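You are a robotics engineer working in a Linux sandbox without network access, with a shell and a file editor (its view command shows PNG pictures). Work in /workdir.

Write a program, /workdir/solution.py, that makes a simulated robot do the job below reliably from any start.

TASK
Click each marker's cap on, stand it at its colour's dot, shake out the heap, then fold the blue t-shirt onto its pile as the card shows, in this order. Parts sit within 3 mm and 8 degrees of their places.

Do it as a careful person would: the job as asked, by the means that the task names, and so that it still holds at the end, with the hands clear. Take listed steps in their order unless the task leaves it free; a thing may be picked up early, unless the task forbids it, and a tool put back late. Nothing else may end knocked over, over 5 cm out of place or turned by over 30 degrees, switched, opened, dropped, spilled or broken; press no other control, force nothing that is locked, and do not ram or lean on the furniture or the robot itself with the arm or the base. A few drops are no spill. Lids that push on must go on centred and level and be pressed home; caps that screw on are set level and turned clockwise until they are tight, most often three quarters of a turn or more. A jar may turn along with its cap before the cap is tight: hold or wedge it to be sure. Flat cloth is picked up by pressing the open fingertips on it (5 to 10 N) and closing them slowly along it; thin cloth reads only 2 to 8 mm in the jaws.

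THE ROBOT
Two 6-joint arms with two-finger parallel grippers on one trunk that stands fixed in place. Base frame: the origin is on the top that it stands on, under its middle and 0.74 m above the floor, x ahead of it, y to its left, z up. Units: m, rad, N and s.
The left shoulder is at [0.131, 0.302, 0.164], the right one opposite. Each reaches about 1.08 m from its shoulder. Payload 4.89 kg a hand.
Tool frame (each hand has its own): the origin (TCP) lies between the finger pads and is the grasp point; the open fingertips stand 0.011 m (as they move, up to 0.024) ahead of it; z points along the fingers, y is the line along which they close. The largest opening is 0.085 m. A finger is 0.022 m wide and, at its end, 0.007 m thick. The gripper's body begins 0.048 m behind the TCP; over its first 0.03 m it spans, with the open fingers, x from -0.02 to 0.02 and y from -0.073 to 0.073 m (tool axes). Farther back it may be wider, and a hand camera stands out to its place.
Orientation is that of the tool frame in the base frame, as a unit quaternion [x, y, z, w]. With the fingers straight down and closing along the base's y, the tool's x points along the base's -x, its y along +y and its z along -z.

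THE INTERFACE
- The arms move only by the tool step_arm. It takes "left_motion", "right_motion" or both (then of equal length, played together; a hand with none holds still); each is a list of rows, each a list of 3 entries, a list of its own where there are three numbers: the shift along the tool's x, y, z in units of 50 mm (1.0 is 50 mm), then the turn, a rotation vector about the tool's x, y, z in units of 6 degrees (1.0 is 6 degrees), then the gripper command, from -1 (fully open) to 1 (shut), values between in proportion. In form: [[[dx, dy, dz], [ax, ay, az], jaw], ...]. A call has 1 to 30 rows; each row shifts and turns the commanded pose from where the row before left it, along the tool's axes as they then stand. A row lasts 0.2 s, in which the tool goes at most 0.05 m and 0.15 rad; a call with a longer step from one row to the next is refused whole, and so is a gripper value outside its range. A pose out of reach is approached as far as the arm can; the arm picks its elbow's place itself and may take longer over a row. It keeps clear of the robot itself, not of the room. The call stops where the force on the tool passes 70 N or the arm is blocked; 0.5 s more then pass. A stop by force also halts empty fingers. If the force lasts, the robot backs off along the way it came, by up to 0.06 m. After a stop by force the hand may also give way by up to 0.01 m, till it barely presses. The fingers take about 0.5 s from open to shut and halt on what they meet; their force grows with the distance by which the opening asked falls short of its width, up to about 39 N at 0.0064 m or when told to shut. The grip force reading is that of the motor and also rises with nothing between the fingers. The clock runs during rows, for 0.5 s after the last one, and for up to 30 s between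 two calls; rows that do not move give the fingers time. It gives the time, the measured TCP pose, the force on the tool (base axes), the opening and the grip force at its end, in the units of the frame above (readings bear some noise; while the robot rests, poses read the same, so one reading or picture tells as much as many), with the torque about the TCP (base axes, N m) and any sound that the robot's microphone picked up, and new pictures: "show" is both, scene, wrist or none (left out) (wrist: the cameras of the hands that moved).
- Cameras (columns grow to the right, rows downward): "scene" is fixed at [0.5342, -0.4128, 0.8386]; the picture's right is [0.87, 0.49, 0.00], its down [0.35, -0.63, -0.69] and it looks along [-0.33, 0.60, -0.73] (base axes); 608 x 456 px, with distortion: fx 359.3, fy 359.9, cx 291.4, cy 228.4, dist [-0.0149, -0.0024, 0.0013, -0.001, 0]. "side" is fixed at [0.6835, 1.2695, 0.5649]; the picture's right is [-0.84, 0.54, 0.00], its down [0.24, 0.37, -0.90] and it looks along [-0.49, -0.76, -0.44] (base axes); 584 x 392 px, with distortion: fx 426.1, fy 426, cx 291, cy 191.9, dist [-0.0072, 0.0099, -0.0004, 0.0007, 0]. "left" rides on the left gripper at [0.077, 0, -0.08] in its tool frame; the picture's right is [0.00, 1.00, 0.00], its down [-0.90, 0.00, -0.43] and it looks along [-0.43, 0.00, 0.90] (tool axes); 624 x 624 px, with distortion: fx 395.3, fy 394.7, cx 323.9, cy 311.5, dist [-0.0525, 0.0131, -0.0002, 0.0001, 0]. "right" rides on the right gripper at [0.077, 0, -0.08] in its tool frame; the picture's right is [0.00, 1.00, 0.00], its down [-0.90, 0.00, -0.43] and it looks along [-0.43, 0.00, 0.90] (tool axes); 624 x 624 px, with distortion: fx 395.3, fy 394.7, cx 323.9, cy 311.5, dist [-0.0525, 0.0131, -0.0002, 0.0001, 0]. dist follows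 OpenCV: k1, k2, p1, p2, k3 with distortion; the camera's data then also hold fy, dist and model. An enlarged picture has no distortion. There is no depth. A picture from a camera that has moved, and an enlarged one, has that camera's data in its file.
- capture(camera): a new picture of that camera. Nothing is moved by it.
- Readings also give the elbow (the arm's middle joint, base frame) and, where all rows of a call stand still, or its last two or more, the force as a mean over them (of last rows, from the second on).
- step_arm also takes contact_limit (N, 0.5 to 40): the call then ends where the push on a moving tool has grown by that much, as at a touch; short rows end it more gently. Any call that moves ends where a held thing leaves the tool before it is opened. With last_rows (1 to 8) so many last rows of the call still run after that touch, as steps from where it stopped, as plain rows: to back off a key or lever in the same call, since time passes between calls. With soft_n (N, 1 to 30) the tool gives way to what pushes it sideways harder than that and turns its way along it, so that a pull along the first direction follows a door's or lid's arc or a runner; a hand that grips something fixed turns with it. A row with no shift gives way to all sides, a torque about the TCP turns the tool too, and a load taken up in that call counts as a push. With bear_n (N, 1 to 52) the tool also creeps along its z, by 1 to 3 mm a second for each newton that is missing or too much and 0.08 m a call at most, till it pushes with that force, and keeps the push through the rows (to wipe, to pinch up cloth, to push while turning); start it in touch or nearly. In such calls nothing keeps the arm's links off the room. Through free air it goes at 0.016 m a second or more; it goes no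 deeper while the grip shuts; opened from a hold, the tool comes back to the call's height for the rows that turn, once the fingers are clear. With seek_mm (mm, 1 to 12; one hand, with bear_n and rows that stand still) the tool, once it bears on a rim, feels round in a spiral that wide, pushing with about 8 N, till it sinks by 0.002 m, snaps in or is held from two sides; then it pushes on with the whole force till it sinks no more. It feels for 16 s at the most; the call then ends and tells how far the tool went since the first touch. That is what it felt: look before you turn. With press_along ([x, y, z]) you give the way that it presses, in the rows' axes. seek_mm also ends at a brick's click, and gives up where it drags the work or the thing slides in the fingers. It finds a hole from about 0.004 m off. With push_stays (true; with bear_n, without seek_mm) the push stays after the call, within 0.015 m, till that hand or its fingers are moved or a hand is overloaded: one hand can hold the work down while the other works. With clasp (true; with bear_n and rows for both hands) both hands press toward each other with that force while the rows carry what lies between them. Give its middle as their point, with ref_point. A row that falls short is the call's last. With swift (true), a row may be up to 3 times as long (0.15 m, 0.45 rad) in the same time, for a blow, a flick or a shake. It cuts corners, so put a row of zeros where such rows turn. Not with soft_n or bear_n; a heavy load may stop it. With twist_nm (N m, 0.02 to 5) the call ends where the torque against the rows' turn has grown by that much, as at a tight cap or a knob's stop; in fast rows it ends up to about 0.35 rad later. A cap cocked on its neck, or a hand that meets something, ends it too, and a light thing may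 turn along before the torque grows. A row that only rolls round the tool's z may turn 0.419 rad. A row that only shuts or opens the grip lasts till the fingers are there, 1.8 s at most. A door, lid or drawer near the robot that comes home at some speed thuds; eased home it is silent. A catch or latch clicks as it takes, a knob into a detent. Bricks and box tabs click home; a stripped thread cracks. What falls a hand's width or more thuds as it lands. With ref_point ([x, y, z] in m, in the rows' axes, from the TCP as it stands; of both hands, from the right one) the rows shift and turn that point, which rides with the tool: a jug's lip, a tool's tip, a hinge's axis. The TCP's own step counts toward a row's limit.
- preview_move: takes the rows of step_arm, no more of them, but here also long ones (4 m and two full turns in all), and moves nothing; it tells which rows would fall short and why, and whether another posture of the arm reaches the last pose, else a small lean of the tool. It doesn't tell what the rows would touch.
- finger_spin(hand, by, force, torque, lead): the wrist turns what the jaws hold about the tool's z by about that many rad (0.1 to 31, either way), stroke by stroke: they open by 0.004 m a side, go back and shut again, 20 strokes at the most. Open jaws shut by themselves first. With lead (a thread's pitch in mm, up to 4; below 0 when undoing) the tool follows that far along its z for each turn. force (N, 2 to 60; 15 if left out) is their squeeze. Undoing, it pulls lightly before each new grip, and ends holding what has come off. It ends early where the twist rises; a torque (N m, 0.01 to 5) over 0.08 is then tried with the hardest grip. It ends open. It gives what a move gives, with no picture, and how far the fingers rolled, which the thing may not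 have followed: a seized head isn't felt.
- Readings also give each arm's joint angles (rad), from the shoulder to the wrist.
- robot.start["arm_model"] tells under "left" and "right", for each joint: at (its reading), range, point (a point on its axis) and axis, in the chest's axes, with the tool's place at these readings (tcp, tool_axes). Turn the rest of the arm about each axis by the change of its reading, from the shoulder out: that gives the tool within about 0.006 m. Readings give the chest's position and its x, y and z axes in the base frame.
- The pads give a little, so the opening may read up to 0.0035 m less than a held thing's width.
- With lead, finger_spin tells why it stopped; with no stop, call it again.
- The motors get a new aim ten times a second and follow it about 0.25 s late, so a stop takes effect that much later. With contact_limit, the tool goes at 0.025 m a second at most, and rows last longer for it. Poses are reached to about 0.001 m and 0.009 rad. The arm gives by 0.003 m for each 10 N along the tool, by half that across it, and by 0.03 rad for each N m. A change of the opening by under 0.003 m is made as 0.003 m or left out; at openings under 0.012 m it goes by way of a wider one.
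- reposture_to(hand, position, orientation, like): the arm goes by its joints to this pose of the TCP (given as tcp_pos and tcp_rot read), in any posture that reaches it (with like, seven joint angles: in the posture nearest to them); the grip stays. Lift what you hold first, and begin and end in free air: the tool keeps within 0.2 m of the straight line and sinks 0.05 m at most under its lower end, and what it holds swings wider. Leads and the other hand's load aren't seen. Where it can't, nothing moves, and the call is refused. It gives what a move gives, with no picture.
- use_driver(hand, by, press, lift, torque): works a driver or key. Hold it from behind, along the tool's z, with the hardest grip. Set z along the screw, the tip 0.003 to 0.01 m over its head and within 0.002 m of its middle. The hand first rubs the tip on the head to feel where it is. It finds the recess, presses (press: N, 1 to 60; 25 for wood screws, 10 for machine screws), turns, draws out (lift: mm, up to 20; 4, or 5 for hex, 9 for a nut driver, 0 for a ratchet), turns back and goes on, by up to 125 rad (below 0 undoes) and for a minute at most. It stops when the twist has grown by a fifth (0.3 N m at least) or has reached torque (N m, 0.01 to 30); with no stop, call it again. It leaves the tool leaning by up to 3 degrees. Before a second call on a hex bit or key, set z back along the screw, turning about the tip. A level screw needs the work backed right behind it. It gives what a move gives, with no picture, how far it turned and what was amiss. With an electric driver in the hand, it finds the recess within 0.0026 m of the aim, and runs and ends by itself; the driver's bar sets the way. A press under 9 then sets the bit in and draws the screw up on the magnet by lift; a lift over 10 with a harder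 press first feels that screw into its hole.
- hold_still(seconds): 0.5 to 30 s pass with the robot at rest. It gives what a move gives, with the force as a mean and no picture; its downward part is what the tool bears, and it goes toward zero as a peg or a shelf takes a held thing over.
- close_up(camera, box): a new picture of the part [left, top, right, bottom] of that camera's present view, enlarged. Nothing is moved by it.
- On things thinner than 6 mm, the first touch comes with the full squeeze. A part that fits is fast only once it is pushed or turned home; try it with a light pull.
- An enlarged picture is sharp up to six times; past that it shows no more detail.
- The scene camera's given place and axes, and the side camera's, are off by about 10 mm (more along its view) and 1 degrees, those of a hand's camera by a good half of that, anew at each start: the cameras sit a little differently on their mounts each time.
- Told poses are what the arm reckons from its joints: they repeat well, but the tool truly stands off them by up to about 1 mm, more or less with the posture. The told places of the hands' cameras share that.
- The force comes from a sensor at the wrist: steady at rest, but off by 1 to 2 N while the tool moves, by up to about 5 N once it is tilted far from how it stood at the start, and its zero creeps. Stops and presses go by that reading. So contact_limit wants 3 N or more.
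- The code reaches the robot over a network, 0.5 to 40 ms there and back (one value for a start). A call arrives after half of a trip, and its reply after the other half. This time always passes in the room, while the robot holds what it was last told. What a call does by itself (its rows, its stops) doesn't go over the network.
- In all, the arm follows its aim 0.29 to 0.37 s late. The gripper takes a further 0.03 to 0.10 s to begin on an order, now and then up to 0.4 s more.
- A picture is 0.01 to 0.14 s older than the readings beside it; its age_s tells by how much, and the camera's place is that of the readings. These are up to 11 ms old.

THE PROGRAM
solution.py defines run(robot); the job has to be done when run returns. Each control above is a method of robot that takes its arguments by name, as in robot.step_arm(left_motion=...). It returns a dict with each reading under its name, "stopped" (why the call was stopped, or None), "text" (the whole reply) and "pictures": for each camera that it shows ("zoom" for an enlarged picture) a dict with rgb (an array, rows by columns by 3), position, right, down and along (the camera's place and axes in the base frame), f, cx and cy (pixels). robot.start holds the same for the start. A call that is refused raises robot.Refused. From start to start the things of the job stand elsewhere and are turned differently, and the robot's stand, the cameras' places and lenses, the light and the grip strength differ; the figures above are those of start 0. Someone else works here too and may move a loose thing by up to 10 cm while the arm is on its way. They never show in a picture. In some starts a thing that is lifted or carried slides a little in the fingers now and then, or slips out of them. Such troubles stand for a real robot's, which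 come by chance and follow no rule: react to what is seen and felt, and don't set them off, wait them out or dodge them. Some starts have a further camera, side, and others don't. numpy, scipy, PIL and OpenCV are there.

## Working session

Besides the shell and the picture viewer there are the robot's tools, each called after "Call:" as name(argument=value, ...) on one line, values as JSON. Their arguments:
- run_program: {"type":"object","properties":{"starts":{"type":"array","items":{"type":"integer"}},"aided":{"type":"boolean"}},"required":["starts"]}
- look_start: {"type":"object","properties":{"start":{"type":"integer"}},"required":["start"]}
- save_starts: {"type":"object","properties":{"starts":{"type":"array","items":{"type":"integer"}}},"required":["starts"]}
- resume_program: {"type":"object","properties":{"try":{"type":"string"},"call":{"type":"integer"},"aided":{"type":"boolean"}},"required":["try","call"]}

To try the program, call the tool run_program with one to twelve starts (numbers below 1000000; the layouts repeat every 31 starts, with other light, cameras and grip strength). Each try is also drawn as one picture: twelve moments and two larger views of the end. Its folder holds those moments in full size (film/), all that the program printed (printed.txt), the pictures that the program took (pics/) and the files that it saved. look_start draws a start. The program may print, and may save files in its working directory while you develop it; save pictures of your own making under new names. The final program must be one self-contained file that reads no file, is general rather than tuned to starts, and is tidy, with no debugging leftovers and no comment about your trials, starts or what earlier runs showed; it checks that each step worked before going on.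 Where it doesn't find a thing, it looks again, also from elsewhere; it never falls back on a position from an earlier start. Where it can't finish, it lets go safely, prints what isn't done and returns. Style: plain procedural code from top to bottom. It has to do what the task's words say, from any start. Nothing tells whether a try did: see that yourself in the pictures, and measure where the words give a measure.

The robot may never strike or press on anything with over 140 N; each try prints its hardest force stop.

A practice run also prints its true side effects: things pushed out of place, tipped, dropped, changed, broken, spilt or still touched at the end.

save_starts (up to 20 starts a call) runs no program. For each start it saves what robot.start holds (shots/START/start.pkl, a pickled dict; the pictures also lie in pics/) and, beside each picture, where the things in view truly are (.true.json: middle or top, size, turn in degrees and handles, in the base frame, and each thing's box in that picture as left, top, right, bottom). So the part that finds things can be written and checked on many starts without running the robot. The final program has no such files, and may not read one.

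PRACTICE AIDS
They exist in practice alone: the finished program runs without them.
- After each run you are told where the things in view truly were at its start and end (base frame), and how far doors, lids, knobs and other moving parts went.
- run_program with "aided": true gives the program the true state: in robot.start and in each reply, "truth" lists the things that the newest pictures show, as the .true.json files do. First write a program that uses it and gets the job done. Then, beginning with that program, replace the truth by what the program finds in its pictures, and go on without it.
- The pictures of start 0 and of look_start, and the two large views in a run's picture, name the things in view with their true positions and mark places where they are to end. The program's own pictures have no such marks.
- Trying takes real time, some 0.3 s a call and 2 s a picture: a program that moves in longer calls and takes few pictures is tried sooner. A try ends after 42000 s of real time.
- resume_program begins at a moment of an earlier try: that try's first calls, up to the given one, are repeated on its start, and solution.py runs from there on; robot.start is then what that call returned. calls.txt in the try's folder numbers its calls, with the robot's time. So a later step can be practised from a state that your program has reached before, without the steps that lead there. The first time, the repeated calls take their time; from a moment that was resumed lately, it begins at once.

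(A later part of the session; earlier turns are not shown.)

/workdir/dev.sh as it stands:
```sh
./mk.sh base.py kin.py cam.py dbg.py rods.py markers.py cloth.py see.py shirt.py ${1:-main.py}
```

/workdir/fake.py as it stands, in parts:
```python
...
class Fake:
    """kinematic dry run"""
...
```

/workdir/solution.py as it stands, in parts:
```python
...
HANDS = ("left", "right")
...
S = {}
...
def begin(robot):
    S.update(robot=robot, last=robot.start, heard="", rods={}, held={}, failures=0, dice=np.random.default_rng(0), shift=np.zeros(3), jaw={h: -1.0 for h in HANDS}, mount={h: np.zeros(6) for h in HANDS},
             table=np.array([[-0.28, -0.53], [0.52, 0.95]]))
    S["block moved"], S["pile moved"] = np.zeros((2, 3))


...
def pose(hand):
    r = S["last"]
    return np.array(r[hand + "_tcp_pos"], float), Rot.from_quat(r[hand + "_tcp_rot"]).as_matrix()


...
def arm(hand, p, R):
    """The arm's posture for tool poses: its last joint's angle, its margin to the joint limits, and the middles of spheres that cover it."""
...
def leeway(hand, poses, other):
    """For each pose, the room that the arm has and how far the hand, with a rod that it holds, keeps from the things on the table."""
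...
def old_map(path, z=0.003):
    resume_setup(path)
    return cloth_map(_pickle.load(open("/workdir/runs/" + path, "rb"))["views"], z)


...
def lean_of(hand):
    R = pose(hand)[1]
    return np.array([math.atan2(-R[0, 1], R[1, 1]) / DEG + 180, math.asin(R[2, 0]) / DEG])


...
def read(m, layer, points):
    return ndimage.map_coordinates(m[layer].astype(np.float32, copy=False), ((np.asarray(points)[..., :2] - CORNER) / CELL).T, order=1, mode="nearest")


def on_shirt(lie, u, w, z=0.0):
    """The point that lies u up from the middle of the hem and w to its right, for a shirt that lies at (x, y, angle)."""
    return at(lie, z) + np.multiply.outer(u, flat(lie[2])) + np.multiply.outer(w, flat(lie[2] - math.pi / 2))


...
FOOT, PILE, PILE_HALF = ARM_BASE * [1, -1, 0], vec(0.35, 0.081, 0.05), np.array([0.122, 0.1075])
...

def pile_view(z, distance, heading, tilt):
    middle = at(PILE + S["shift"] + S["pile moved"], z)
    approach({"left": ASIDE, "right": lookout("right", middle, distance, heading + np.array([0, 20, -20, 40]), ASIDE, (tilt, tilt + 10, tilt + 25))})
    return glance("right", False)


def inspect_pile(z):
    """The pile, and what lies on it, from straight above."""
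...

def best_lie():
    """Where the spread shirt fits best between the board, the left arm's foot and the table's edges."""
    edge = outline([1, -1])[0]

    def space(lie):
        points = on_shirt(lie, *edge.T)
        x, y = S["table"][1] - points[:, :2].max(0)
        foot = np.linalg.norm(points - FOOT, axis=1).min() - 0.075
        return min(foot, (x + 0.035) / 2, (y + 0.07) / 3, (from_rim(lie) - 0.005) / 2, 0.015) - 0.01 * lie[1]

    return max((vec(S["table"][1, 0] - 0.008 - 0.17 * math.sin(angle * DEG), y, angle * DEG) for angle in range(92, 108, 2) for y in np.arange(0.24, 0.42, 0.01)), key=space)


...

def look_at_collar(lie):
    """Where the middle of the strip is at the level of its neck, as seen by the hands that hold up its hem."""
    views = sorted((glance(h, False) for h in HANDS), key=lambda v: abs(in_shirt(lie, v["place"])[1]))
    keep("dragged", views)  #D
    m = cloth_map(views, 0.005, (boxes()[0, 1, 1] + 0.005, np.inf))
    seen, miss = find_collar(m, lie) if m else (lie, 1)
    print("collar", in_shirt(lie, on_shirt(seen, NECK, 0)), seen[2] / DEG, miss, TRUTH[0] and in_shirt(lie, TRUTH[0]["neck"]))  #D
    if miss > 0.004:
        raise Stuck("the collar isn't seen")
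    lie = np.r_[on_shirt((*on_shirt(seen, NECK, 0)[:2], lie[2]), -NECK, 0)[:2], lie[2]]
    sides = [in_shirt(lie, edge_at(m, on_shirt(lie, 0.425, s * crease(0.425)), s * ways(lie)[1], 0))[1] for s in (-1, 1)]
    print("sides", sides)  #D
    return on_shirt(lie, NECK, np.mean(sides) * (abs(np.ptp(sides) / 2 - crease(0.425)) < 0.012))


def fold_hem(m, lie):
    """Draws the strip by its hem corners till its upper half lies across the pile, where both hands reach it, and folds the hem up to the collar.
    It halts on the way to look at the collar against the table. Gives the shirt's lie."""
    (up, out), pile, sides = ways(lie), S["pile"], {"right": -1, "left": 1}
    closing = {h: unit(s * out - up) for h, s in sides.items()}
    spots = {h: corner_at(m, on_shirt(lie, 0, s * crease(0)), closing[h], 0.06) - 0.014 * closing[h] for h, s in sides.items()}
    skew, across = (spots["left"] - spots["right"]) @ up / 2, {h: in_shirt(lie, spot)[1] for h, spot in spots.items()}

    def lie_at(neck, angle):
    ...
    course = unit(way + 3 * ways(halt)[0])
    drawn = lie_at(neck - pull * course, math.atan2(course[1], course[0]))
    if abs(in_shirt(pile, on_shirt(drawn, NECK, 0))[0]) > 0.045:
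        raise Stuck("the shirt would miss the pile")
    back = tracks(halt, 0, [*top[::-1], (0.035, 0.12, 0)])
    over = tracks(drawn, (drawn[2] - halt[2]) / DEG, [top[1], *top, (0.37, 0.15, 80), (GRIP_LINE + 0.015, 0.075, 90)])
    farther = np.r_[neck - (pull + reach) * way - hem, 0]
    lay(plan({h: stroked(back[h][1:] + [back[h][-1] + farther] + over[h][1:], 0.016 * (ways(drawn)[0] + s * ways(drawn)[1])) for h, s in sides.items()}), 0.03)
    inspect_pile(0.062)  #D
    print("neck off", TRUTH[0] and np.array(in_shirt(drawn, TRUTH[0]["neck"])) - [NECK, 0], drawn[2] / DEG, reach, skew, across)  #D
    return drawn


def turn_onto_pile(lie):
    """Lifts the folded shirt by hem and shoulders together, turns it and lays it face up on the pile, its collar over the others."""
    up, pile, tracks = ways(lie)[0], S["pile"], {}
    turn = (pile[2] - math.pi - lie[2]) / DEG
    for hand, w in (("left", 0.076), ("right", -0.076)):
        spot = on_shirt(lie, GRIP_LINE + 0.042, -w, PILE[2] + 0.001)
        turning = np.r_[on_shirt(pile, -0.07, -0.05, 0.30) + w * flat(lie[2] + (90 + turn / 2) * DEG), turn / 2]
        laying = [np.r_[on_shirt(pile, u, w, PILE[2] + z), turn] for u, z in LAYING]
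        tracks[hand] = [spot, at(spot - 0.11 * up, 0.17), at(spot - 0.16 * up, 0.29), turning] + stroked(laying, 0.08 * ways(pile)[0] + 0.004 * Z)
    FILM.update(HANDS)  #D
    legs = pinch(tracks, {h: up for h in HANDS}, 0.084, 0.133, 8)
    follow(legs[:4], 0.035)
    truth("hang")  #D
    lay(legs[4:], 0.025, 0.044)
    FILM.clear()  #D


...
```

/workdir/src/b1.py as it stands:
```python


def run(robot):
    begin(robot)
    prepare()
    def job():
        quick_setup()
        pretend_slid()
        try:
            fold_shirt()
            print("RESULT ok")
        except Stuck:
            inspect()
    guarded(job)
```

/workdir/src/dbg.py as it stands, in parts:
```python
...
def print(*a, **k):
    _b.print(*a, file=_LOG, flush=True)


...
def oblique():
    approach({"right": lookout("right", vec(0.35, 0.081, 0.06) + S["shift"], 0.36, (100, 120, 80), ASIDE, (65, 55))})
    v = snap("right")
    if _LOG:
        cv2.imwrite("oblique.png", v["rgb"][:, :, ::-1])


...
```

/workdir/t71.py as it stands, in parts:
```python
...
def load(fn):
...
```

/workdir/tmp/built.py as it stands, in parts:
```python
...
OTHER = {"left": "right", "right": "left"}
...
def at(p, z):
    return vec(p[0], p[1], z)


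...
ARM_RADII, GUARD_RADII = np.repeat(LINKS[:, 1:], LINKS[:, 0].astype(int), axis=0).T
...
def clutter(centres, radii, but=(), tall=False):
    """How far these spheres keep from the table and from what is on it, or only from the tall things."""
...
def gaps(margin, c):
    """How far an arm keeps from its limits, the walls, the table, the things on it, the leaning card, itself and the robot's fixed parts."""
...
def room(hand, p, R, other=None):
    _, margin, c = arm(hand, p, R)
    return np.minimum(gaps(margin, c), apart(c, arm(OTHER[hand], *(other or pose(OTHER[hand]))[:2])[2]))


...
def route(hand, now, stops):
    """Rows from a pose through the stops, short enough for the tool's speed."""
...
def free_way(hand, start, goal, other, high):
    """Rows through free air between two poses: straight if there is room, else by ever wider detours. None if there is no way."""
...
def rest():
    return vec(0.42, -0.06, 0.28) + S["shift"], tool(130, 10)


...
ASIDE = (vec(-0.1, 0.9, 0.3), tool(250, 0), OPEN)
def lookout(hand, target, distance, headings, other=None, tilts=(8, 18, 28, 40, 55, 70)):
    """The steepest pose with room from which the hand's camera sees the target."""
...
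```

```bash
cd /workdir && cut -c1-230 runs/093_start294/log.txt | grep -v "truth" | sed -n 140,200p | grep -E "pick|Setback|purple', 'cap|drag|laid|lifted"; grep -n "stopped" runs/093_start294/log.txt | head -5 | cut -c1-300; cat drym.py; cat src/m1.py; python - <<'E'
import json,glob
for f in glob.glob('/workdir/shots/15/pics/*.true.json'):
    for t in json.load(open(f))['things']:
        if 'purple' in t['name'] or 'board' in t['name'] or 'tray' in t['name']: print(f[-22:],{k:v for k,v in t.items() if k!='box'})
E
```

```text
Setback: the fingers met something on their way down.
STUCK the fingers met something on their way down ['click_cap', 'move_into_the_open', 'pick'] 663.1
   ('purple', 'cap') [ 0.12  -0.236  0.009] [0.903 0.43  0.   ] 0.0007 True
pick right purple cap moved [0. 0. 0.] z [-0.53   0.    -0.848] x [ 0.74   0.489 -0.462] 0.0245 700.2
[lifted] t=706.1 wall=696 | l [0.34, 0.721, 0.32] F[-0.2, 0.4, -0.1] w0.0364 | r [0.148, -0.241, 0.101] F[1.1, 1.6, -0.5] w0.0185
laid [ 0.23  -0.16   0.019] [ 0.707 -0.707  0.   ] [-0.    -0.    -0.001]
pick right purple cap moved [-0. -0.  0.] z [ 0.202 -0.162 -0.966] x [ 0.695 -0.672  0.258] 0.0345 730.8
[lifted] t=736.6 wall=728 | l [0.34, 0.721, 0.32] F[-0.2, 0.1, 0.4] w0.0364 | r [0.217, -0.15, 0.11] F[-0.1, 0.3, 0.8] w0.0185
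pick left purple marker moved [0. 0. 0.] z [ 0.  0. -1.] x [-0.002  1.     0.   ] 0.0345 746.1
[lifted] t=751.9 wall=751 | l [0.396, -0.154, 0.11] F[0.3, 0.0, -0.5] w0.0187 | r [0.4, -0.3, 0.091] F[0.8, 2.3, 0.4] w0.0185
laid [ 0.395 -0.119  0.019] [0. 1. 0.] [ 0.001  0.    -0.002]
pick right purple capped moved [ 0.001 -0.002  0.   ] z [ 0.001 -0.342 -0.94 ] x [-0.004  0.94  -0.342] 0.0345 797.9
[lifted] t=803.7 wall=809 | l [-0.098, 0.899, 0.305] F[-0.1, 0.6, -0.5] w0.0853 | r [0.395, -0.084, 0.108] F[0.3, 0.6, -0.8] w0.0187
pick right green capped moved [0. 0. 0.] z [ 0.002 -0.342 -0.94 ] x [-0.006  0.94  -0.342] 0.0345 824.0
[lifted] t=829.7 wall=839 | l [-0.1, 0.9, 0.299] F[0.0, -0.5, -0.4] w0.0853 | r [0.278, -0.081, 0.108] F[0.8, 0.8, 0.2] w0.0187
pick right yellow capped moved [0. 0. 0.] z [-0.002 -0.342 -0.94 ] x [ 0.005  0.94  -0.342] 0.0345 862.8
[lifted] t=868.5 wall=885 | l [-0.1, 0.9, 0.3] F[-0.1, 0.1, -0.6] w0.0853 | r [0.451, -0.081, 0.108] F[0.7, 1.4, -0.4] w0.0187
pick right red capped moved [0. 0. 0.] z [ 0.001 -0.342 -0.94 ] x [-0.004  0.94  -0.342] 0.0345 888.9
[lifted] t=894.7 wall=916 | l [-0.1, 0.9, 0.3] F[-0.2, 0.5, -1.0] w0.0853 | r [0.34, -0.082, 0.109] F[0.0, -0.3, 0.7] w0.0187
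import sys, os, numpy as np, traceback, time, math
from fake import Fake
np.set_printoptions(precision=3,suppress=True,linewidth=200)
AX={(8,'purple'):(0.03,1,0),(25,'purple'):(-0.844,0.536,0),(21,'purple'):(0.867,-0.499,0),(9,'yellow'):(0,1,0),(5,'purple'):(1,0.1,0),(15,'purple'):(0.9,0.43,0),(16,'purple'):(1,-0.1,0),(23,'purple'):(1,0,0),(26,'purple'):(1,0,0)}
def patch(G,f,seed):
    S=G['S']; T={t['name']:t for t in f.start['truth']}; rng=np.random.default_rng(seed)
    sh=np.round((np.array(T["red marker"]["centre"]) - [0.34, -0.121, 0.017]) / 0.05) * 0.05
    world={}
    for k,c in enumerate(G['COLOURS']):
        world[c,'marker']=dict(colour=c,kind='marker',length=0.1,level=True,miss=0,centre=np.array(T[c+' marker']['centre'])-[0,0.016,0],axis=G['Y'].copy())
        t=T.get(c+' marker cap')
        a=-G['Z'] if t['tilt']==0 else G['unit'](AX[seed%31,c]) if (seed%31,c) in AX else G['flat'](rng.uniform(0,6.28))
        world[c,'cap']=dict(colour=c,kind='cap',length=0.042,miss=0,level=t['tilt'] in (0,90,91),centre=np.array(t['centre']),axis=a)
    def setup():
        S['dots']={c:np.array([0.1475,0.048+0.04*k,0.049])+sh for k,c in enumerate(G['COLOURS'])}
        G['place_room'](G['dots_middle']())
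        G['park']('left'); G['park']('right')
    def find(views,colours):
        world.update(S['rods'])
        return {k:r for k,r in world.items() if k[0] in colours and (k[1]=='capped' or (k[0],'capped') not in world)}
    def block(): S['block moved']=G['at'](G['dots_middle']()-[0.1475,0.108,0]-S['shift'],0)
    if os.environ.get('CASE')=='77':
        world.pop(('yellow','marker')); world.pop(('yellow','cap'))
        world['yellow','capped']=dict(colour='yellow',kind='capped',length=0.142,level=True,miss=0,centre=np.array([0.454,-0.12,0.018])+sh,axis=G['Y'].copy())
        world['purple','marker']['centre']=np.array([0.43,-0.135,0.018])+sh
    if os.environ.get('CASE')=='sandwich':
        for c,x in zip(G['COLOURS'],(0.36,0.38,0.40,0.42)): world[c,'marker']['centre']=np.array([x,-0.137,0.018])+sh
    drag=G['make_room']
    def drag2(rod):
        world.update(S['rods'])
        drag(rod); key,shift=S['drag']
        world[key]=dict(world[key],centre=world[key]['centre']+shift)
    G.update(set_up_cameras=setup,find_rods=find,refit=lambda v,rod: rod,mouth_side=lambda cap: rng.choice([1,-1]),find_block=block,find_dots=lambda v:{},make_room=drag2)
    G['tinted']=lambda rgb,c: np.ones(len(rgb))
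    step=f.step_arm
    f.step_arm=lambda **k: dict(step(**k),heard='snap')
if __name__=='__main__':
  for n in sys.argv[1:]:
    os.environ['START']=n
    G={}
    exec(open('solution.py').read(),G)
    f=Fake(int(n)%31,G); patch(G,f,int(n))
    print('!! start',n); t=time.time()
    try: G['run'](f)
    except Exception as e: print('!!',repr(e),[l.split('line')[1] for l in traceback.format_exc().splitlines() if 'File' in l][1:])
    print('!! time',f.r['time'],round(time.time()-t))


def run(robot):
    global V
    begin(robot)
    V = {"off": 0.0015 * (START in (5, 8, 28, 29))}
    def job():
        set_up_cameras()
        place_markers()
        travel("left", *ASIDE, high=0.12)
        slide_block(np.zeros(3))
        print("RESULT", [c for c in COLOURS if not stands(c)], S["last"]["time"])
    guarded(job)
ics/000_side.true.json {'name': 'purple marker', 'centre': [0.395, -0.121, 0.017], 'size': [0.016, 0.019, 0.132], 'yaw': 104.0, 'tilt': 90, 'foot_top_z': [0.009, 0.025]}
ics/000_side.true.json {'name': 'purple marker cap', 'centre': [0.121, -0.236, 0.01], 'size': [0.019, 0.019, 0.042], 'yaw': -61.0, 'tilt': 90, 'foot_top_z': [0.0, 0.019]}
ics/000_side.true.json {'name': 'class board', 'centre': [0.285, -0.002, 0.011], 'size': [0.43, 0.4, 0.021], 'yaw': 90.0, 'tilt': 0, 'foot_top_z': [0.0, 0.021]}
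cs/000_scene.true.json {'name': 'purple marker', 'centre': [0.395, -0.121, 0.017], 'size': [0.016, 0.019, 0.132], 'yaw': 104.0, 'tilt': 90, 'foot_top_z': [0.009, 0.025]}
cs/000_scene.true.json {'name': 'purple marker cap', 'centre': [0.121, -0.236, 0.01], 'size': [0.019, 0.019, 0.042], 'yaw': -61.0, 'tilt': 90, 'foot_top_z': [0.0, 0.019]}
cs/000_scene.true.json {'name': 'class board', 'centre': [0.285, -0.002, 0.011], 'size': [0.43, 0.4, 0.021], 'yaw': 90.0, 'tilt': 0, 'foot_top_z': [0.0, 0.021]}
cs/000_right.true.json {'name': 'purple marker', 'centre': [0.395, -0.121, 0.017], 'size': [0.016, 0.019, 0.132], 'yaw': 104.0, 'tilt': 90, 'foot_top_z': [0.009, 0.025]}
cs/000_right.true.json {'name': 'purple marker cap', 'centre': [0.121, -0.236, 0.01], 'size': [0.019, 0.019, 0.042], 'yaw': -61.0, 'tilt': 90, 'foot_top_z': [0.0, 0.019]}
cs/000_right.true.json {'name': 'class board', 'centre': [0.285, -0.002, 0.011], 'size': [0.43, 0.4, 0.021], 'yaw': 90.0, 'tilt': 0, 'foot_top_z': [0.0, 0.021]}
ics/000_left.true.json {'name': 'purple marker', 'centre': [0.395, -0.121, 0.017], 'size': [0.016, 0.019, 0.132], 'yaw': 104.0, 'tilt': 90, 'foot_top_z': [0.009, 0.025]}
ics/000_left.true.json {'name': 'purple marker cap', 'centre': [0.121, -0.236, 0.01], 'size': [0.019, 0.019, 0.042], 'yaw': -61.0, 'tilt': 90, 'foot_top_z': [0.0, 0.019]}
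ics/000_left.true.json {'name': 'class board', 'centre': [0.285, -0.002, 0.011], 'size': [0.43, 0.4, 0.021], 'yaw': 90.0, 'tilt': 0, 'foot_top_z': [0.0, 0.021]}
```

```bash
cd /workdir && cat src/dbg.py | head -130; cat src/see.py
```

```text
import time as _time, os as _os, re as _re, builtins as _b
_T0 = _time.time()
_m = _re.search(r"start(\d+)", _os.getcwd())
START = int(_m.group(1)) if _m else int(_os.environ.get("START", 0))
np.set_printoptions(precision=3, suppress=True, linewidth=200)
_LOG = open("log.txt", "w") if _m else None


def print(*a, **k):
    _b.print(*a, file=_LOG, flush=True)


def say(tag=""):
    r = S["last"]
    print(f"[{tag}] t={r['time']} wall={_time.time() - _T0:.0f}", *[f"| {h[0]} {np.round(r[h + '_tcp_pos'], 3).tolist()} F{r[h + '_contact_force']} w{r[h + '_gripper_width']:.4f}" for h in HANDS])


def shot(*cams):
    out = None
    for c in cams:
        r = S["robot"].capture(camera=c)
        for t in r.get("truth") or []:
            if t["name"] == "blue t-shirt":
                out = t
    if out:
        print("   truth", out["own_corners"], out["neck"], out["lies_open"], out["top_z"])
    return out


_call = call


def call(name, **kw):
    r = _call(name, **kw)
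    extra = [l for l in r["text"].splitlines() if not _re.match(r"(time|left_|right_|chest|stopped in row|left joints|right joints|head pan|stops so far)", l)]
    if extra and _LOG:
        print("   ##", name, " | ".join(extra)[:300], [np.round(np.r_[r[h + "_tcp_pos"], r[h + "_tcp_rot"]], 3).tolist() for h in HANDS] if "meet" in r["text"] else "")
    return r


import pickle as _pickle
_count = [0]
_snap = snap
TRUTH = [None]


def snap(hand, tag=""):
    r = S["robot"].capture(camera=hand)
    v = view(r["pictures"][hand], hand)
    t = [t for t in r.get("truth") or [] if t["name"] == "blue t-shirt"]
    TRUTH[0] = t[0] if t else None
    v["truth"] = r.get("truth")
    if tag:
        _count[0] += 1
        if t:
            print("   truth", tag, t[0].get("own_corners"), t[0].get("neck"), t[0].get("lies_open"), t[0].get("top_z"))
        if _LOG:
            _pickle.dump(dict(v=v, truth=TRUTH[0], shift=S["shift"], poses={h: pose(h) for h in HANDS}, all=r.get("truth")), open(f"v{_count[0]:02d}_{tag}.pkl", "wb"))
    return v


def fake_markers():
    for colour in COLOURS:
        S["rods"][colour, "standing"] = dict(kind="standing", colour=colour, length=0.142, centre=at(S["dots"][colour] - 0.0283 * X, 0.088), axis=Z)


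def quick_setup():
    if _LOG:
        set_up_cameras()
    else:
        T = {t["name"]: t for t in S["robot"].start["truth"]}
        S["shift"] = at(np.array(T["class board"]["centre"][:2]) - [0.285, -0.002], 0)
        S["table"] = np.array([[-0.33, -0.63], [0.52, 0.80]]) + S["shift"][:2]
        S["dots"] = {c: vec(0.1475, 0.048 + 0.04 * k, 0.049) + S["shift"] for k, c in enumerate(COLOURS)}
        park("left"); park("right")
    fake_markers()


def keep(tag, views):
    _count[0] += 1
    t = TRUTH[0]
    say(tag)
    if t:
        print("   truth", tag, {k: v for k, v in t.items() if k not in ("name", "box", "centre")})
    if _LOG:
        _pickle.dump(dict(views=views, v=views and views[0], truth=t, shift=S["shift"], mount=S["mount"], poses={h: pose(h) for h in HANDS}), open(f"v{_count[0]:02d}_{tag}.pkl", "wb"))


def resume_setup(path):
    d = _pickle.load(open("/workdir/runs/" + path, "rb"))
    S["shift"] = d["shift"]
    S["table"] = np.array([[-0.33, -0.63], [0.52, 0.80]]) + S["shift"][:2]
    for v in d["views"]:
        place, axes = v["told"]
        S["mount"][v["hand"]] = np.r_[axes.T @ (v["place"] - place), cv2.Rodrigues(axes.T @ v["axes"])[0].ravel()]
    S["mount"].update(d.get("mount", {}))
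    S["dots"] = {c: vec(0.1475, 0.048 + 0.04 * k, 0.049) + S["shift"] for k, c in enumerate(COLOURS)}
    fake_markers()
    pretend_slid()
    for h in HANDS:
        S["jaw"][h] = 1.0 if opening(h) < 0.012 else jaw_of(opening(h))


def pretend_slid():
    S["block moved"] = -Y * max(0, S["shift"][1] - 0.01 - S["shift"][0] / 3)
    for rod in S["rods"].values():
        rod["centre"] = rod["centre"] + S["block moved"]


_FILM = []


def film(tag, cams=HANDS, box=(130, 190, 520, 580)):
    if not _LOG or not cams:
        return
    for c in sorted(cams, key=str):
        if c in HANDS:
            im = S["robot"].capture(camera=c)["pictures"][c]["rgb"][box[1]:box[3], box[0]:box[2]]
        else:
            im = S["robot"].close_up(camera=c[0], box=list(c[1]))["pictures"]["zoom"]["rgb"]
        im = cv2.resize(np.ascontiguousarray(im[:, :, ::-1]), (260, 260), interpolation=cv2.INTER_AREA)
        cv2.putText(im, f"{tag} {c[0]}"[:30], (3, 14), 0, 0.45, (0, 255, 255), 1)
        _FILM.append(im)
    n = 6
    rows = _FILM + [np.zeros_like(_FILM[0])] * (-len(_FILM) % n)
    cv2.imwrite("sheet.png", np.vstack([np.hstack(rows[i:i + n]) for i in range(0, len(rows), n)]))


RUN = int(_re.search(r"runs/(\d+)", _os.getcwd()).group(1)) if _m else int(_os.environ.get("RUN", 0))


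CELL = 0.002
CORNER, CELLS = np.array([-0.3, -0.35]), (500, 800)
HALF_SHIRT = np.array([(0, 0), (0, 0.17), (0.28, 0.175), (0.268, 0.21), (0.359, 0.274), (0.438, 0.152), (0.473, 0.074), (0.486, 0.06), (0.476, 0)])


def hidden_in(v, pile):
    """Where in the picture the robot, or the pile, hides what lies on the table."""
    hidden = np.zeros(v["rgb"].shape[:2], np.uint8)
    for hand, side in zip(HANDS, (-1, 1)):
        foot = np.array([at(ARM_BASE * side, z) * [side, 1, 1] for z in (0.03, 0.1, 0.17)])
        for centres, radii in [(arm(hand, *pose(hand))[2], ARM_RADII), hand_balls(*pose(hand), opening(hand)), (foot, np.full(3, 0.072))]:
            for pixel, depth, radius in zip(project(v, centres), (centres - v["place"]) @ v["axes"][:, 2], radii):
                if depth > 1.5 * radius and np.abs(pixel).max() < 2000:
                    cv2.circle(hidden, pixel.astype(int).tolist(), int(6 + 1.12 * v["lens"][0, 0] * radius / depth), 1, -1)
    corners = np.array(list(itertools.product(*(boxes()[4] + [[-0.012], [0.012]]).T)))
    if pile and ((corners - v["place"]) @ v["axes"][:, 2]).min() > 0.02:
        cv2.fillConvexPoly(hidden, cv2.convexHull(project(v, corners).astype(np.int32)), 1)
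    return hidden


def glance(hand, pile=True):
    v = snap(hand)
    return dict(v, hidden=hidden_in(v, pile))


def is_blue(rgb):
    a, b = chroma(cv2.GaussianBlur(rgb, (0, 0), 0.8))
    return (b > 0.10) & (b - a > 0.28) & (a < 0.02) & (rgb.max(-1) > 20)


def cloth_map(views, z, limits=(-np.inf, np.inf)):
    """The shirt as seen from above at the level z, within limits in y: which cells are seen, and how far each lies outside its outline."""
    grid = np.dstack([*(CORNER[:, None, None] + CELL * np.indices(CELLS)), np.full(CELLS, z)])
    rgb, seen = np.zeros((*CELLS, 3), np.uint8), np.zeros(CELLS, bool)
    for v in views:
        new = warp(v, grid, 255 - 255 * v["hidden"]) == 255
        rgb[new & ~seen], seen = warp(v, grid)[new & ~seen], seen | new
    distance, nearest = ndimage.distance_transform_edt(~seen, return_indices=True)
    blue = is_blue(rgb[tuple(nearest)]) & (distance < 0.03 / CELL) & (limits[0] < grid[..., 1]) & (grid[..., 1] < limits[1])
    labels, count = ndimage.label(ndimage.binary_opening(ndimage.binary_fill_holes(ndimage.binary_closing(blue, iterations=2))))
    areas = ndimage.sum(seen, labels, range(1, count + 1)) * CELL ** 2
    if not count or areas.max() < 0.004:
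        return None
    body = labels == 1 + areas.argmax()
    outside = np.where(body, 0.5 - ndimage.distance_transform_edt(body), ndimage.distance_transform_edt(~body) - 0.5) * CELL
    return {"rgb": rgb, "seen": seen, "body": body & seen, "outside": outside, "points": CORNER + CELL * np.argwhere(body & seen)}


def read(m, layer, points):
    return ndimage.map_coordinates(m[layer].astype(np.float32, copy=False), ((np.asarray(points)[..., :2] - CORNER) / CELL).T, order=1, mode="nearest")


def on_shirt(lie, u, w, z=0.0):
    """The point that lies u up from the middle of the hem and w to its right, for a shirt that lies at (x, y, angle)."""
    return at(lie, z) + np.multiply.outer(u, flat(lie[2])) + np.multiply.outer(w, flat(lie[2] - math.pi / 2))


def in_shirt(lie, points):
    offset = np.asarray(points)[..., :2] - lie[:2]
    return offset @ flat(lie[2])[:2], offset @ flat(lie[2] - math.pi / 2)[:2]


def outline(sides):
    """Points (u, w) along these sides of the flat shirt, a centimetre apart, and the way out from each."""
    legs = [(np.linspace(a, b, math.ceil(np.linalg.norm(b - a) / 0.01), endpoint=False), unit((b - a)[::-1] * [-1, 1])) for a, b in zip(HALF_SHIRT, HALF_SHIRT[1:])]
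    edge, out = np.vstack([points for points, _ in legs]), np.vstack([np.tile(way, (len(points), 1)) for points, way in legs])
    return np.vstack([edge * [1, s] for s in sides]), np.vstack([out * [1, s] for s in sides])


def refine(m, lie, edge):
    """The lie near this one at which the edge best follows the shirt's outline, and the misses at those of its points that are seen."""
    seen = read(m, "seen", on_shirt(lie, *edge.T)) > 0.5
    fit = least_squares(lambda x: read(m, "outside", on_shirt(x, *edge[seen].T)), lie, x_scale=[1, 1, 4], diff_step=1e-3, loss="cauchy", f_scale=0.005, max_nfev=30)
    return fit.x, np.where(seen, read(m, "outside", on_shirt(fit.x, *edge.T)), np.nan)


def match(m, edge, out, angles):
    """The lie, anywhere and at about one of these angles, at which the edge best follows the shirt's outline, and its misses."""
    low, high = ((m["points"].min(0) - 0.05 - CORNER) / CELL).astype(int).clip(0), ((m["points"].max(0) + 0.05 - CORNER) / CELL).astype(int)
    signs = np.where(m["body"], 1.0, -1.0 * m["seen"])[low[0]:high[0]:2, low[1]:high[1]:2].astype(np.float32)
    middle, best = edge.mean(0), (-np.inf,)
    for angle in np.array(angles) * DEG:
        kernel = np.zeros((181, 181), np.float32)
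        for offset in (-0.03, -0.016, -0.006, 0.006, 0.016):
            cells = np.round(on_shirt((0, 0, angle), *(edge - middle + offset * out).T)[:, :2] / (2 * CELL)).astype(int) + 90
            np.add.at(kernel, tuple(cells.T), 1 if offset < 0 else -1.5)
        scores = cv2.filter2D(np.pad(signs, 1, constant_values=-1), -1, kernel, borderType=cv2.BORDER_REPLICATE)[1:-1, 1:-1]
        place = CORNER + CELL * (low + 2 * np.array(np.unravel_index(scores.argmax(), scores.shape)))
        best = max(best, (scores.max(), np.r_[on_shirt((*place, angle), *-middle)[:2], angle]), key=lambda b: b[0])
    return refine(m, best[1], edge)


def agreement(misses, within):
    """The share of an edge that lies so near the outline, where unseen points count half."""
    unseen = np.isnan(misses)
    return ((np.abs(misses[~unseen]) < within).sum() + 0.5 * unseen.sum()) / len(misses)


def side_piece(side):
    """The outline from the hem to the shoulder, in which the armpit counts threefold."""
    edge, out = outline([side])
    counts = (np.abs(edge[:, 1]) > 0.1) * (edge[:, 0] > 0.02) * (1 + 2 * (np.linalg.norm(np.abs(edge) - HALF_SHIRT[2], axis=1) < 0.045))
    return np.repeat(edge, counts, axis=0), np.repeat(out, counts, axis=0)


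def top_piece(side):
    """The outline from this side's cuff over the collar to the other shoulder."""
    edge, out = outline([1, -1])
    top = (edge[:, 0] > 0.305) & (edge[:, 1] * side > -0.15)
    return edge[top], out[top]


def find_side(m, side, angles):
    """How clearly this side of the shirt shows in the outline (above 0 if it does), and the lie that it tells."""
    fits = [(*match(m, *piece(side), angles), needed) for piece, needed in [(side_piece, 0.73 - 0.05 * side), (top_piece, 0.845)]]
    return max((((agreement(misses, 0.013) - needed) / (1 - needed), lie) for lie, misses, needed in fits), key=lambda fit: fit[0])


def find_print(m):
    """The middle of the yellow, red and white print on the shirt's front; None if it doesn't show."""
    (a, b), inner = chroma(m["rgb"]), m["body"] & (m["outside"] < -0.008)
    coloured = inner & (b - a < np.median((b - a)[m["body"]]) - 0.7)
    return CORNER + CELL * np.argwhere(coloured | inner & ~is_blue(m["rgb"])).mean(0) if coloured.sum() * CELL ** 2 > 0.0003 else None


def relief(views, grid):
    """The cloth's height over a millimetre grid: the level at which the views agree best on its grain."""
    grains, levels, scores = [], np.arange(0.03, 0.125, 0.001), []
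    for v in views:
        light = np.log(v["rgb"].sum(-1, dtype=np.float32) + 20)
        grain = cv2.GaussianBlur(light, (0, 0), 0.8) - cv2.GaussianBlur(light, (0, 0), 3)
        grains.append(grain / np.sqrt(cv2.GaussianBlur(grain ** 2, (0, 0), 4) + 1e-6) * (1 - v["hidden"]))
    for z in levels:
        laid = np.array([warp(v, grid + z * Z, grain) for v, grain in zip(views, grains)])
        scores.append(cv2.GaussianBlur(laid.sum(0) ** 2 - (laid ** 2).sum(0), (0, 0), 5))
    heights = ndimage.median_filter(levels[ndimage.gaussian_filter1d(scores, 1, axis=0).argmax(0)], 11)
    patches = ndimage.label(ndimage.morphological_gradient(heights, 3) < 0.0045)[0]
    stray = (patches == 0) | (np.bincount(patches.ravel())[patches] < 900)
    return heights[tuple(ndimage.distance_transform_edt(stray, return_indices=True)[1])]


def find_collar(m, lie):
    """The lie near this one at which the shirt's neck follows the outline, and how well it does."""
    edge, out = outline([1, -1])
    neck = np.abs(edge[:, 1]) < 0.085
    edge, neck = edge[neck & (edge[:, 0] > 0.4)], on_shirt(lie, 0.476, 0)
    best = (np.inf,)
    for angle in lie[2] + np.arange(-14, 15, 2) * DEG:
        origins = on_shirt((*neck[:2], angle), *np.meshgrid(np.arange(-0.06, 0.061, 0.003) - 0.476, np.arange(-0.04, 0.041, 0.003))).reshape(-1, 1, 3)
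        misses = read(m, "outside", (origins + on_shirt((0, 0, angle), *edge.T)).reshape(-1, 3)).reshape(len(origins), -1)
        scores = np.minimum(np.abs(misses), 0.01).mean(1) + 0.002 * (angle - lie[2]) ** 2
        best = min(best, (scores.min(), np.r_[origins[scores.argmin(), 0, :2], angle]), key=lambda b: b[0])
    return best[1], best[0]
```

```bash
cd /workdir && sed -n 130,184p src/dbg.py; cat > dry6.py <<'E'
"""fold_hem then the approach for the turn, with random lies and collars"""
import sys, os, numpy as np, cv2, time
from fake import Fake
np.set_printoptions(precision=3,suppress=True,linewidth=200)
src=open('solution.py').read().replace('    inspect_pile(0.062)  #D\n    print("neck off"','    print("neck off"')
def one(n,lie0,off,inspect=False):
    os.environ['START']=str(n)
    G={}; exec(src,G); S=G['S']
    f=Fake(n%31,G); f.thick=0.007; log=[]
    G['keep']=G['film']=G['truth']=lambda *a: None
    G['say']=lambda t='': log.append(t); G['print']=lambda *a: None
    G['begin'](f); G['quick_setup'](); G['pretend_slid']()
    S['pile']=np.r_[(G['PILE']+S['shift'])[:2],np.pi]
    lie=G['best_lie']()+lie0
    H=G['HALF_SHIRT']; full=np.clip(np.vstack([H,(H*[1,-1])[::-1]]),[-1,-.092],[1,.092])
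    poly=G['on_shirt'](lie,*full.T)[:,:2]
    body=np.zeros(G['CELLS'],np.uint8); cv2.fillPoly(body,[((poly-G['CORNER'])/0.002)[:,::-1].round().astype(np.int32)],1); body=body>0
    m=dict(points=G['CORNER']+0.002*np.argwhere(body))
    G['look_at_collar']=lambda l: G['on_shirt'](l,0.476+off[0],off[1])
    G['glance']=lambda *a: None
    stage='view'
    try:
        G['approach']({'left':G['ASIDE']}); G['pile_view'](0.05,0.4,120,15)
        stage='hem'; d=G['fold_hem'](m,lie)
        log.append([ (h,G['lean_of'](h).round(),G['leeway'](h,[G['pose'](h)],None).round(3)) for h in G['HANDS']])
        stage='turn'
        if inspect: G['pile_view'](0.05,0.4,120,15)
        G['turn_onto_pile'](d)
        log.append([ (h,G['lean_of'](h).round(),G['leeway'](h,[G['pose'](h)],None).round(3)) for h in G['HANDS']])
        stage='check'; G['pile_view'](0.05,0.4,120,15)
        return 'ok',log
    except G['Stuck'] as e:
        return f'FAIL {stage}: {e}',log
if __name__=='__main__':
    if sys.argv[1]=='414':
        for i in (True,False): print(one(414,np.array([-0.007,-0.026,-0.078]),(-0.002,-0.021),i))
    else:
        rng=np.random.default_rng(int(sys.argv[1]))
        for k in range(int(sys.argv[2])):
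            n=[4,0,4,3,13][k%5]; l=rng.normal(size=3)*[.012,.012,.06]+[-.005,-.015,-.05]; off=rng.normal(size=2)*[.008,.018]+[0,-.005]; t=time.time()
            r,log=one(n,l,off); print(n,l,off,r,*[x for x in log if not isinstance(x,str)],round(time.time()-t),flush=True)
E
./dev.sh b1.py; time python dry6.py 414
```

```text
RUN = int(_re.search(r"runs/(\d+)", _os.getcwd()).group(1)) if _m else int(_os.environ.get("RUN", 0))


def old_map(path, z=0.003):
    resume_setup(path)
    return cloth_map(_pickle.load(open("/workdir/runs/" + path, "rb"))["views"], z)


def guarded(f):
    try:
        f()
    except Exception as e:
        import traceback
        print("CRASH", traceback.format_exc()[-700:])
        say("end")


def truth(tag, hand="left"):
    snap(hand)
    t = TRUTH[0]
    print("   truth", tag, *(f"{h[0]} {tip_of(h)} {lean_of(h).round()}" for h in HANDS), *([t["own_corners"][:2], t["neck"], t["top_z"], t["corners"]] if t else []))


def oblique():
    approach({"right": lookout("right", vec(0.35, 0.081, 0.06) + S["shift"], 0.36, (100, 120, 80), ASIDE, (65, 55))})
    v = snap("right")
    if _LOG:
        cv2.imwrite("oblique.png", v["rgb"][:, :, ::-1])


def more_views(tag):
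    views = []
    for heading, tilt in [(180, 25), (150, 12), (105, 25)]:
        approach({"right": lookout("right", vec(0.35, 0.081, 0.06) + S["shift"], 0.33, (heading, heading + 15), ASIDE, (tilt, tilt + 10))})
        views.append(glance("right", False))
    keep(tag, views)


def failed(e):
    import traceback
    print("STUCK", e, [f.name for f in traceback.extract_tb(e.__traceback__)][1:], S["last"]["time"])


def true_rods(tag):
    r = S["robot"].capture(camera="scene")
    print("   true", tag, *[f"{t['name']} {t['centre']} {t.get('tilt')}" for t in r.get("truth") or [] if "marker" in t["name"]], sep=" | ")


V = {"facing": float(_os.environ.get("FACING", 75))}


def prepare():
    S["dice"] = np.random.default_rng(START)
    global PATIENCE
    PATIENCE = 620, 860
('ok', ['pinch r[126.  31.] l[237.  -0.] cost 45', [('left', array([138.,  15.]), array([0.046])), ('right', array([228.,  -0.]), array([0.046]))], 'on', 'pinch l[183.  -0.] r[  3. -14.] cost 8', [('left', array([90., 15.]), array([0.05])), ('right', array([290., -15.]), array([0.051]))]])
('ok', ['pinch r[126.  31.] l[237.  -0.] cost 45', [('left', array([138.,  15.]), array([0.046])), ('right', array([228.,  -0.]), array([0.046]))], 'on', 'pinch l[183.  -0.] r[  3. -14.] cost 8', [('left', array([90., 15.]), array([0.05])), ('right', array([290., -15.]), array([0.051]))]])
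real	0m23.627s
user	0m23.404s
sys	0m0.356s
```

```bash
cd /workdir && ls runs/093_start414/*.pkl | tail -28 | xargs -n1 basename | tr '\n' ' '; cat > t114.py <<'E'
import sys, os, numpy as np, pickle, glob
from fake import Fake
from scipy.spatial.transform import Rotation as Rot
np.set_printoptions(precision=3,suppress=True,linewidth=200)
src=open('solution.py').read().replace('    inspect_pile(0.062)  #D\n    print("neck off"','    print("neck off"')
os.environ['START']='414'
G={}; exec(src,G); globals().update({k:v for k,v in G.items() if k!='print'})
f=Fake(414%31,G); f.thick=0.007
G['keep']=G['film']=G['truth']=lambda *a: None
begin(f)
m=old_map(glob.glob('runs/093_start414/*strip.pkl')[0][5:],0.005)
d=pickle.load(open(sorted(glob.glob('runs/093_start414/*bare.pkl'))[-1],'rb'))
for h in HANDS: f.r[h+'_tcp_pos']=d['poses'][h][0]; f.r[h+'_tcp_rot']=Rot.from_matrix(d['poses'][h][1]).as_quat()
S['last']=f.r
S['pile']=np.r_[(PILE+S['shift'])[:2]+[0,-.002],np.pi]; print(S['block moved'])
G['look_at_collar']=lambda l: on_shirt(l,0.474,-0.021)
dr=fold_hem(m,np.array([0.341,0.374,1.772]))
for h in HANDS:
    p,R=pose(h); print(h,p,lean_of(h),leeway(h,[pose(h)],None),arm(h,p,R)[:2])
pile_view(0.05,0.4,120,15)
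E
python t114.py; grep -n "slid\|^block" runs/093_start414/log.txt | cut -c1-200
```

```text
v10_bare.pkl v11_heap.pkl v12_hang.pkl v13_tail.pkl v14_diag.pkl v15_flat.pkl v16_flatter.pkl v17_stuck.pkl v18_flatter.pkl v19_flat.pkl v20_flat.pkl v21_one.pkl v22_strip.pkl v23_bare.pkl v24_dragged.pkl v25_stuck.pkl v26_stereo.pkl v27_stuck.pkl v28_stereo.pkl v29_stuck.pkl v30_stereo.pkl v31_hang.pkl v32_hang.pkl v33_tail.pkl v34_diag.pkl v35_hang.pkl v36_tail.pkl v37_diag.pkl [-0.   -0.09 -0.  ]
press r 0.0 0.0115 l 0.0 0.0114
press r 0.0 0.0115 l 0.0 0.0114
press r 0.0 0.0115 l 0.0 0.0114
[pinch r[147.  15.] l[237.  30.] cost 26] t=12.1 wall=4 | l [0.419, 0.408, 0.037] F[0.0, 0.0, 0.0] w0.0070 | r [0.281, 0.372, 0.036] F[0.0, 0.0, 0.0] w0.0070
neck off None 92.68458038350656 0.44325099544711966 0.0008884116407937678 {'right': np.float64(-0.0561874292343661), 'left': np.float64(0.07542310139566684)}
left [0.432 0.207 0.171] [137.685  30.   ] [0.047] (np.float64(0.3669595368434898), array(0.397))
right [0.267 0.203 0.169] [227.685  -0.   ] [0.047] (np.float64(0.21255586656317796), array(0.506))
84:[slid] t=403.4 wall=450 | l [-0.101, 0.899, 0.299] F[1.4, -0.1, -0.3] w0.0851 | r [0.136, 0.039, 0.031] F[-1.0, 3.5, 1.8] w0.0681
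85:block [-0.485  0.768 -0.554  0.897] 0.0005589086651536235
149:[slide l[19. 45.] [-0.003  0.017] r[138.  45.] [ 0.001 -0.006]] t=670.7 wall=1937 | l [0.133, 0.779, 0.027] F[0.6, -3.2, 5.4] w0.0200 | r [0.208, 0.376, 0.028] F[-1.4, 5.7, 11.4] w0.0204
265:block [-1.056 -0.11  -2.039 -0.145] 0.00044588125169525705
266:[slid] t=1193.1 wall=4919 | l [-0.1, 0.9, 0.3] F[0.5, -1.0, -0.6] w0.0851 | r [0.129, 0.132, 0.032] F[-0.8, 1.3, 2.4] w0.0681
267:block [0.039 1.317 1.162 1.339] 0.0009873171865705521Traceback (most recent call last):
  File "/workdir/t114.py", line 20, in <module>
    pile_view(0.05,0.4,120,15)
    ~~~~~~~~~^^^^^^^^^^^^^^^^^
  File "<string>", line 1629, in pile_view
  File "<string>", line 358, in approach
Stuck: the arms find no free way
```

```bash
cd /workdir && sed -i '$d' t114.py && cat >> t114.py <<'E'
middle=at(PILE+S['shift'],0.05)
g=lookout("right", middle, 0.4, 120 + np.array([0, 20, -20, 40]), ASIDE, (15,25,40))
print(g[0], room('right',*g[:2]), room('left',*ASIDE[:2]), room('right',*rest()))
for h,goal in [('left',ASIDE),('right',g),('right',rest())]:
    p=route(h,pose(h),[goal]); print(h,leeway(h,p,pose(OTHER[h])))
    print(free_way(h,pose(h),goal,pose(OTHER[h]),0.08) is not None)
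p=free_way('right',pose('right'),g,ASIDE,0.08); print(p is not None, leeway('right',route('right',pose('right'),[g]),ASIDE))
for q in route('left',pose('left'),[ASIDE]):
    _,mg,c=arm('left',*q[:2]); print(q[0],mg.round(2),gaps(mg,c).round(3),clutter(c[:-1],ARM_RADII[:-1],tall=True).round(3))
E
python t114.py
```

```text
[-0.   -0.09 -0.  ]
press r 0.0 0.0115 l 0.0 0.0114
press r 0.0 0.0115 l 0.0 0.0114
press r 0.0 0.0115 l 0.0 0.0114
[pinch r[147.  15.] l[237.  30.] cost 26] t=12.1 wall=3 | l [0.419, 0.408, 0.037] F[0.0, 0.0, 0.0] w0.0070 | r [0.281, 0.372, 0.036] F[0.0, 0.0, 0.0] w0.0070
neck off None 92.68458038350656 0.44325099544711966 0.0008884116407937678 {'right': np.float64(-0.0561874292343661), 'left': np.float64(0.07542310139566684)}
left [0.432 0.207 0.171] [137.685  30.   ] [0.047] (np.float64(0.3669595368434898), array(0.397))
right [0.267 0.203 0.169] [227.685  -0.   ] [0.047] (np.float64(0.21255586656317796), array(0.506))
[0.395 0.102 0.351] -0.04603375426541091 0.06900015747542584 -0.0001973843650060203
left [ 0.048  0.046  0.034  0.022  0.011  0.002 -0.004 -0.008 -0.009 -0.007 -0.002  0.003  0.009  0.017  0.023  0.023  0.022  0.015  0.008  0.003  0.001 -0.006 -0.027 -0.03  -0.043 -0.031 -0.064 -0.087
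 -0.101 -0.101 -0.125 -0.132 -0.129 -0.118 -0.112 -0.108 -0.097 -0.08  -0.06  -0.04  -0.02  -0.001  0.019  0.038  0.056  0.071  0.07   0.07   0.07   0.069  0.069  0.069  0.069]
False
right [ 0.051  0.051  0.039  0.03   0.018  0.01   0.003 -0.006 -0.019 -0.03  -0.038 -0.043 -0.046 -0.046]
False
right [ 0.053  0.046  0.032  0.02   0.01   0.004  0.     0.     0.002  0.001 -0.001 -0.001 -0.   ]
True
True [0.07  0.071 0.071 0.071 0.071 0.071 0.07  0.07  0.07  0.07  0.07  0.07  0.07  0.07 ]
[0.422 0.22  0.173] 0.38 0.063 0.063
[0.412 0.233 0.176] 0.36 0.06 0.06
[0.402 0.246 0.178] 0.34 0.057 0.057
[0.392 0.259 0.181] 0.33 0.055 0.055
[0.382 0.272 0.183] 0.31 0.052 0.052
[0.372 0.285 0.186] 0.29 0.048 0.048
[0.361 0.299 0.188] 0.28 0.045 0.045
[0.351 0.312 0.19 ] 0.26 0.042 0.042
[0.341 0.325 0.193] 0.24 0.039 0.039
[0.331 0.338 0.195] 0.23 0.035 0.035
[0.321 0.351 0.198] 0.21 0.032 0.032
[0.311 0.364 0.2  ] 0.19 0.029 0.029
[0.301 0.377 0.203] 0.18 0.026 0.026
[0.291 0.39  0.205] 0.16 0.024 0.024
[0.281 0.403 0.207] 0.15 0.023 0.023
[0.271 0.416 0.21 ] 0.13 0.023 0.023
[0.261 0.429 0.212] 0.12 0.024 0.024
[0.251 0.442 0.215] 0.1 0.028 0.028
[0.241 0.455 0.217] 0.09 0.034 0.034
[0.231 0.469 0.22 ] 0.08 0.039 0.043
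[0.221 0.482 0.222] 0.07 0.027 0.045
[0.211 0.495 0.224] 0.06 -0.004 0.048
[0.201 0.508 0.227] 0.05 -0.027 0.049
[0.191 0.521 0.229] 0.04 -0.03 0.049
[0.181 0.534 0.232] 0.03 -0.043 0.048
[0.171 0.547 0.234] 0.03 -0.015 0.054
[0.161 0.56  0.237] 0.03 -0.018 0.065
[0.151 0.573 0.239] 0.03 0.006 0.076
[0.141 0.586 0.242] 0.03 0.014 0.09
[0.131 0.599 0.244] 0.03 0.015 0.106
[0.121 0.612 0.246] 0.04 0.018 0.114
[0.111 0.625 0.249] 0.04 0.021 0.117
[0.101 0.638 0.251] 0.05 0.026 0.119
[0.091 0.652 0.254] 0.06 0.031 0.12
[0.081 0.665 0.256] 0.07 0.036 0.121
[0.071 0.678 0.259] 0.08 0.042 0.122
[0.061 0.691 0.261] 0.1 0.048 0.123
[0.05  0.704 0.263] 0.11 0.055 0.124
[0.04  0.717 0.266] 0.12 0.062 0.125
[0.03  0.73  0.268] 0.14 0.07 0.125
[0.02  0.743 0.271] 0.15 0.074 0.126
[0.01  0.756 0.273] 0.17 0.073 0.126
[0.    0.769 0.276] 0.19 0.072 0.126
[-0.01   0.782  0.278] 0.2 0.072 0.127
[-0.02   0.795  0.281] 0.22 0.071 0.127
[-0.03   0.808  0.283] 0.24 0.071 0.127
[-0.04   0.822  0.285] 0.25 0.07 0.127
[-0.05   0.835  0.288] 0.27 0.07 0.128
[-0.06   0.848  0.29 ] 0.29 0.07 0.128
[-0.07   0.861  0.293] 0.3 0.069 0.128
[-0.08   0.874  0.295] 0.32 0.069 0.128
[-0.09   0.887  0.298] 0.34 0.069 0.128
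[-0.1  0.9  0.3] 0.36 0.069 0.128
```

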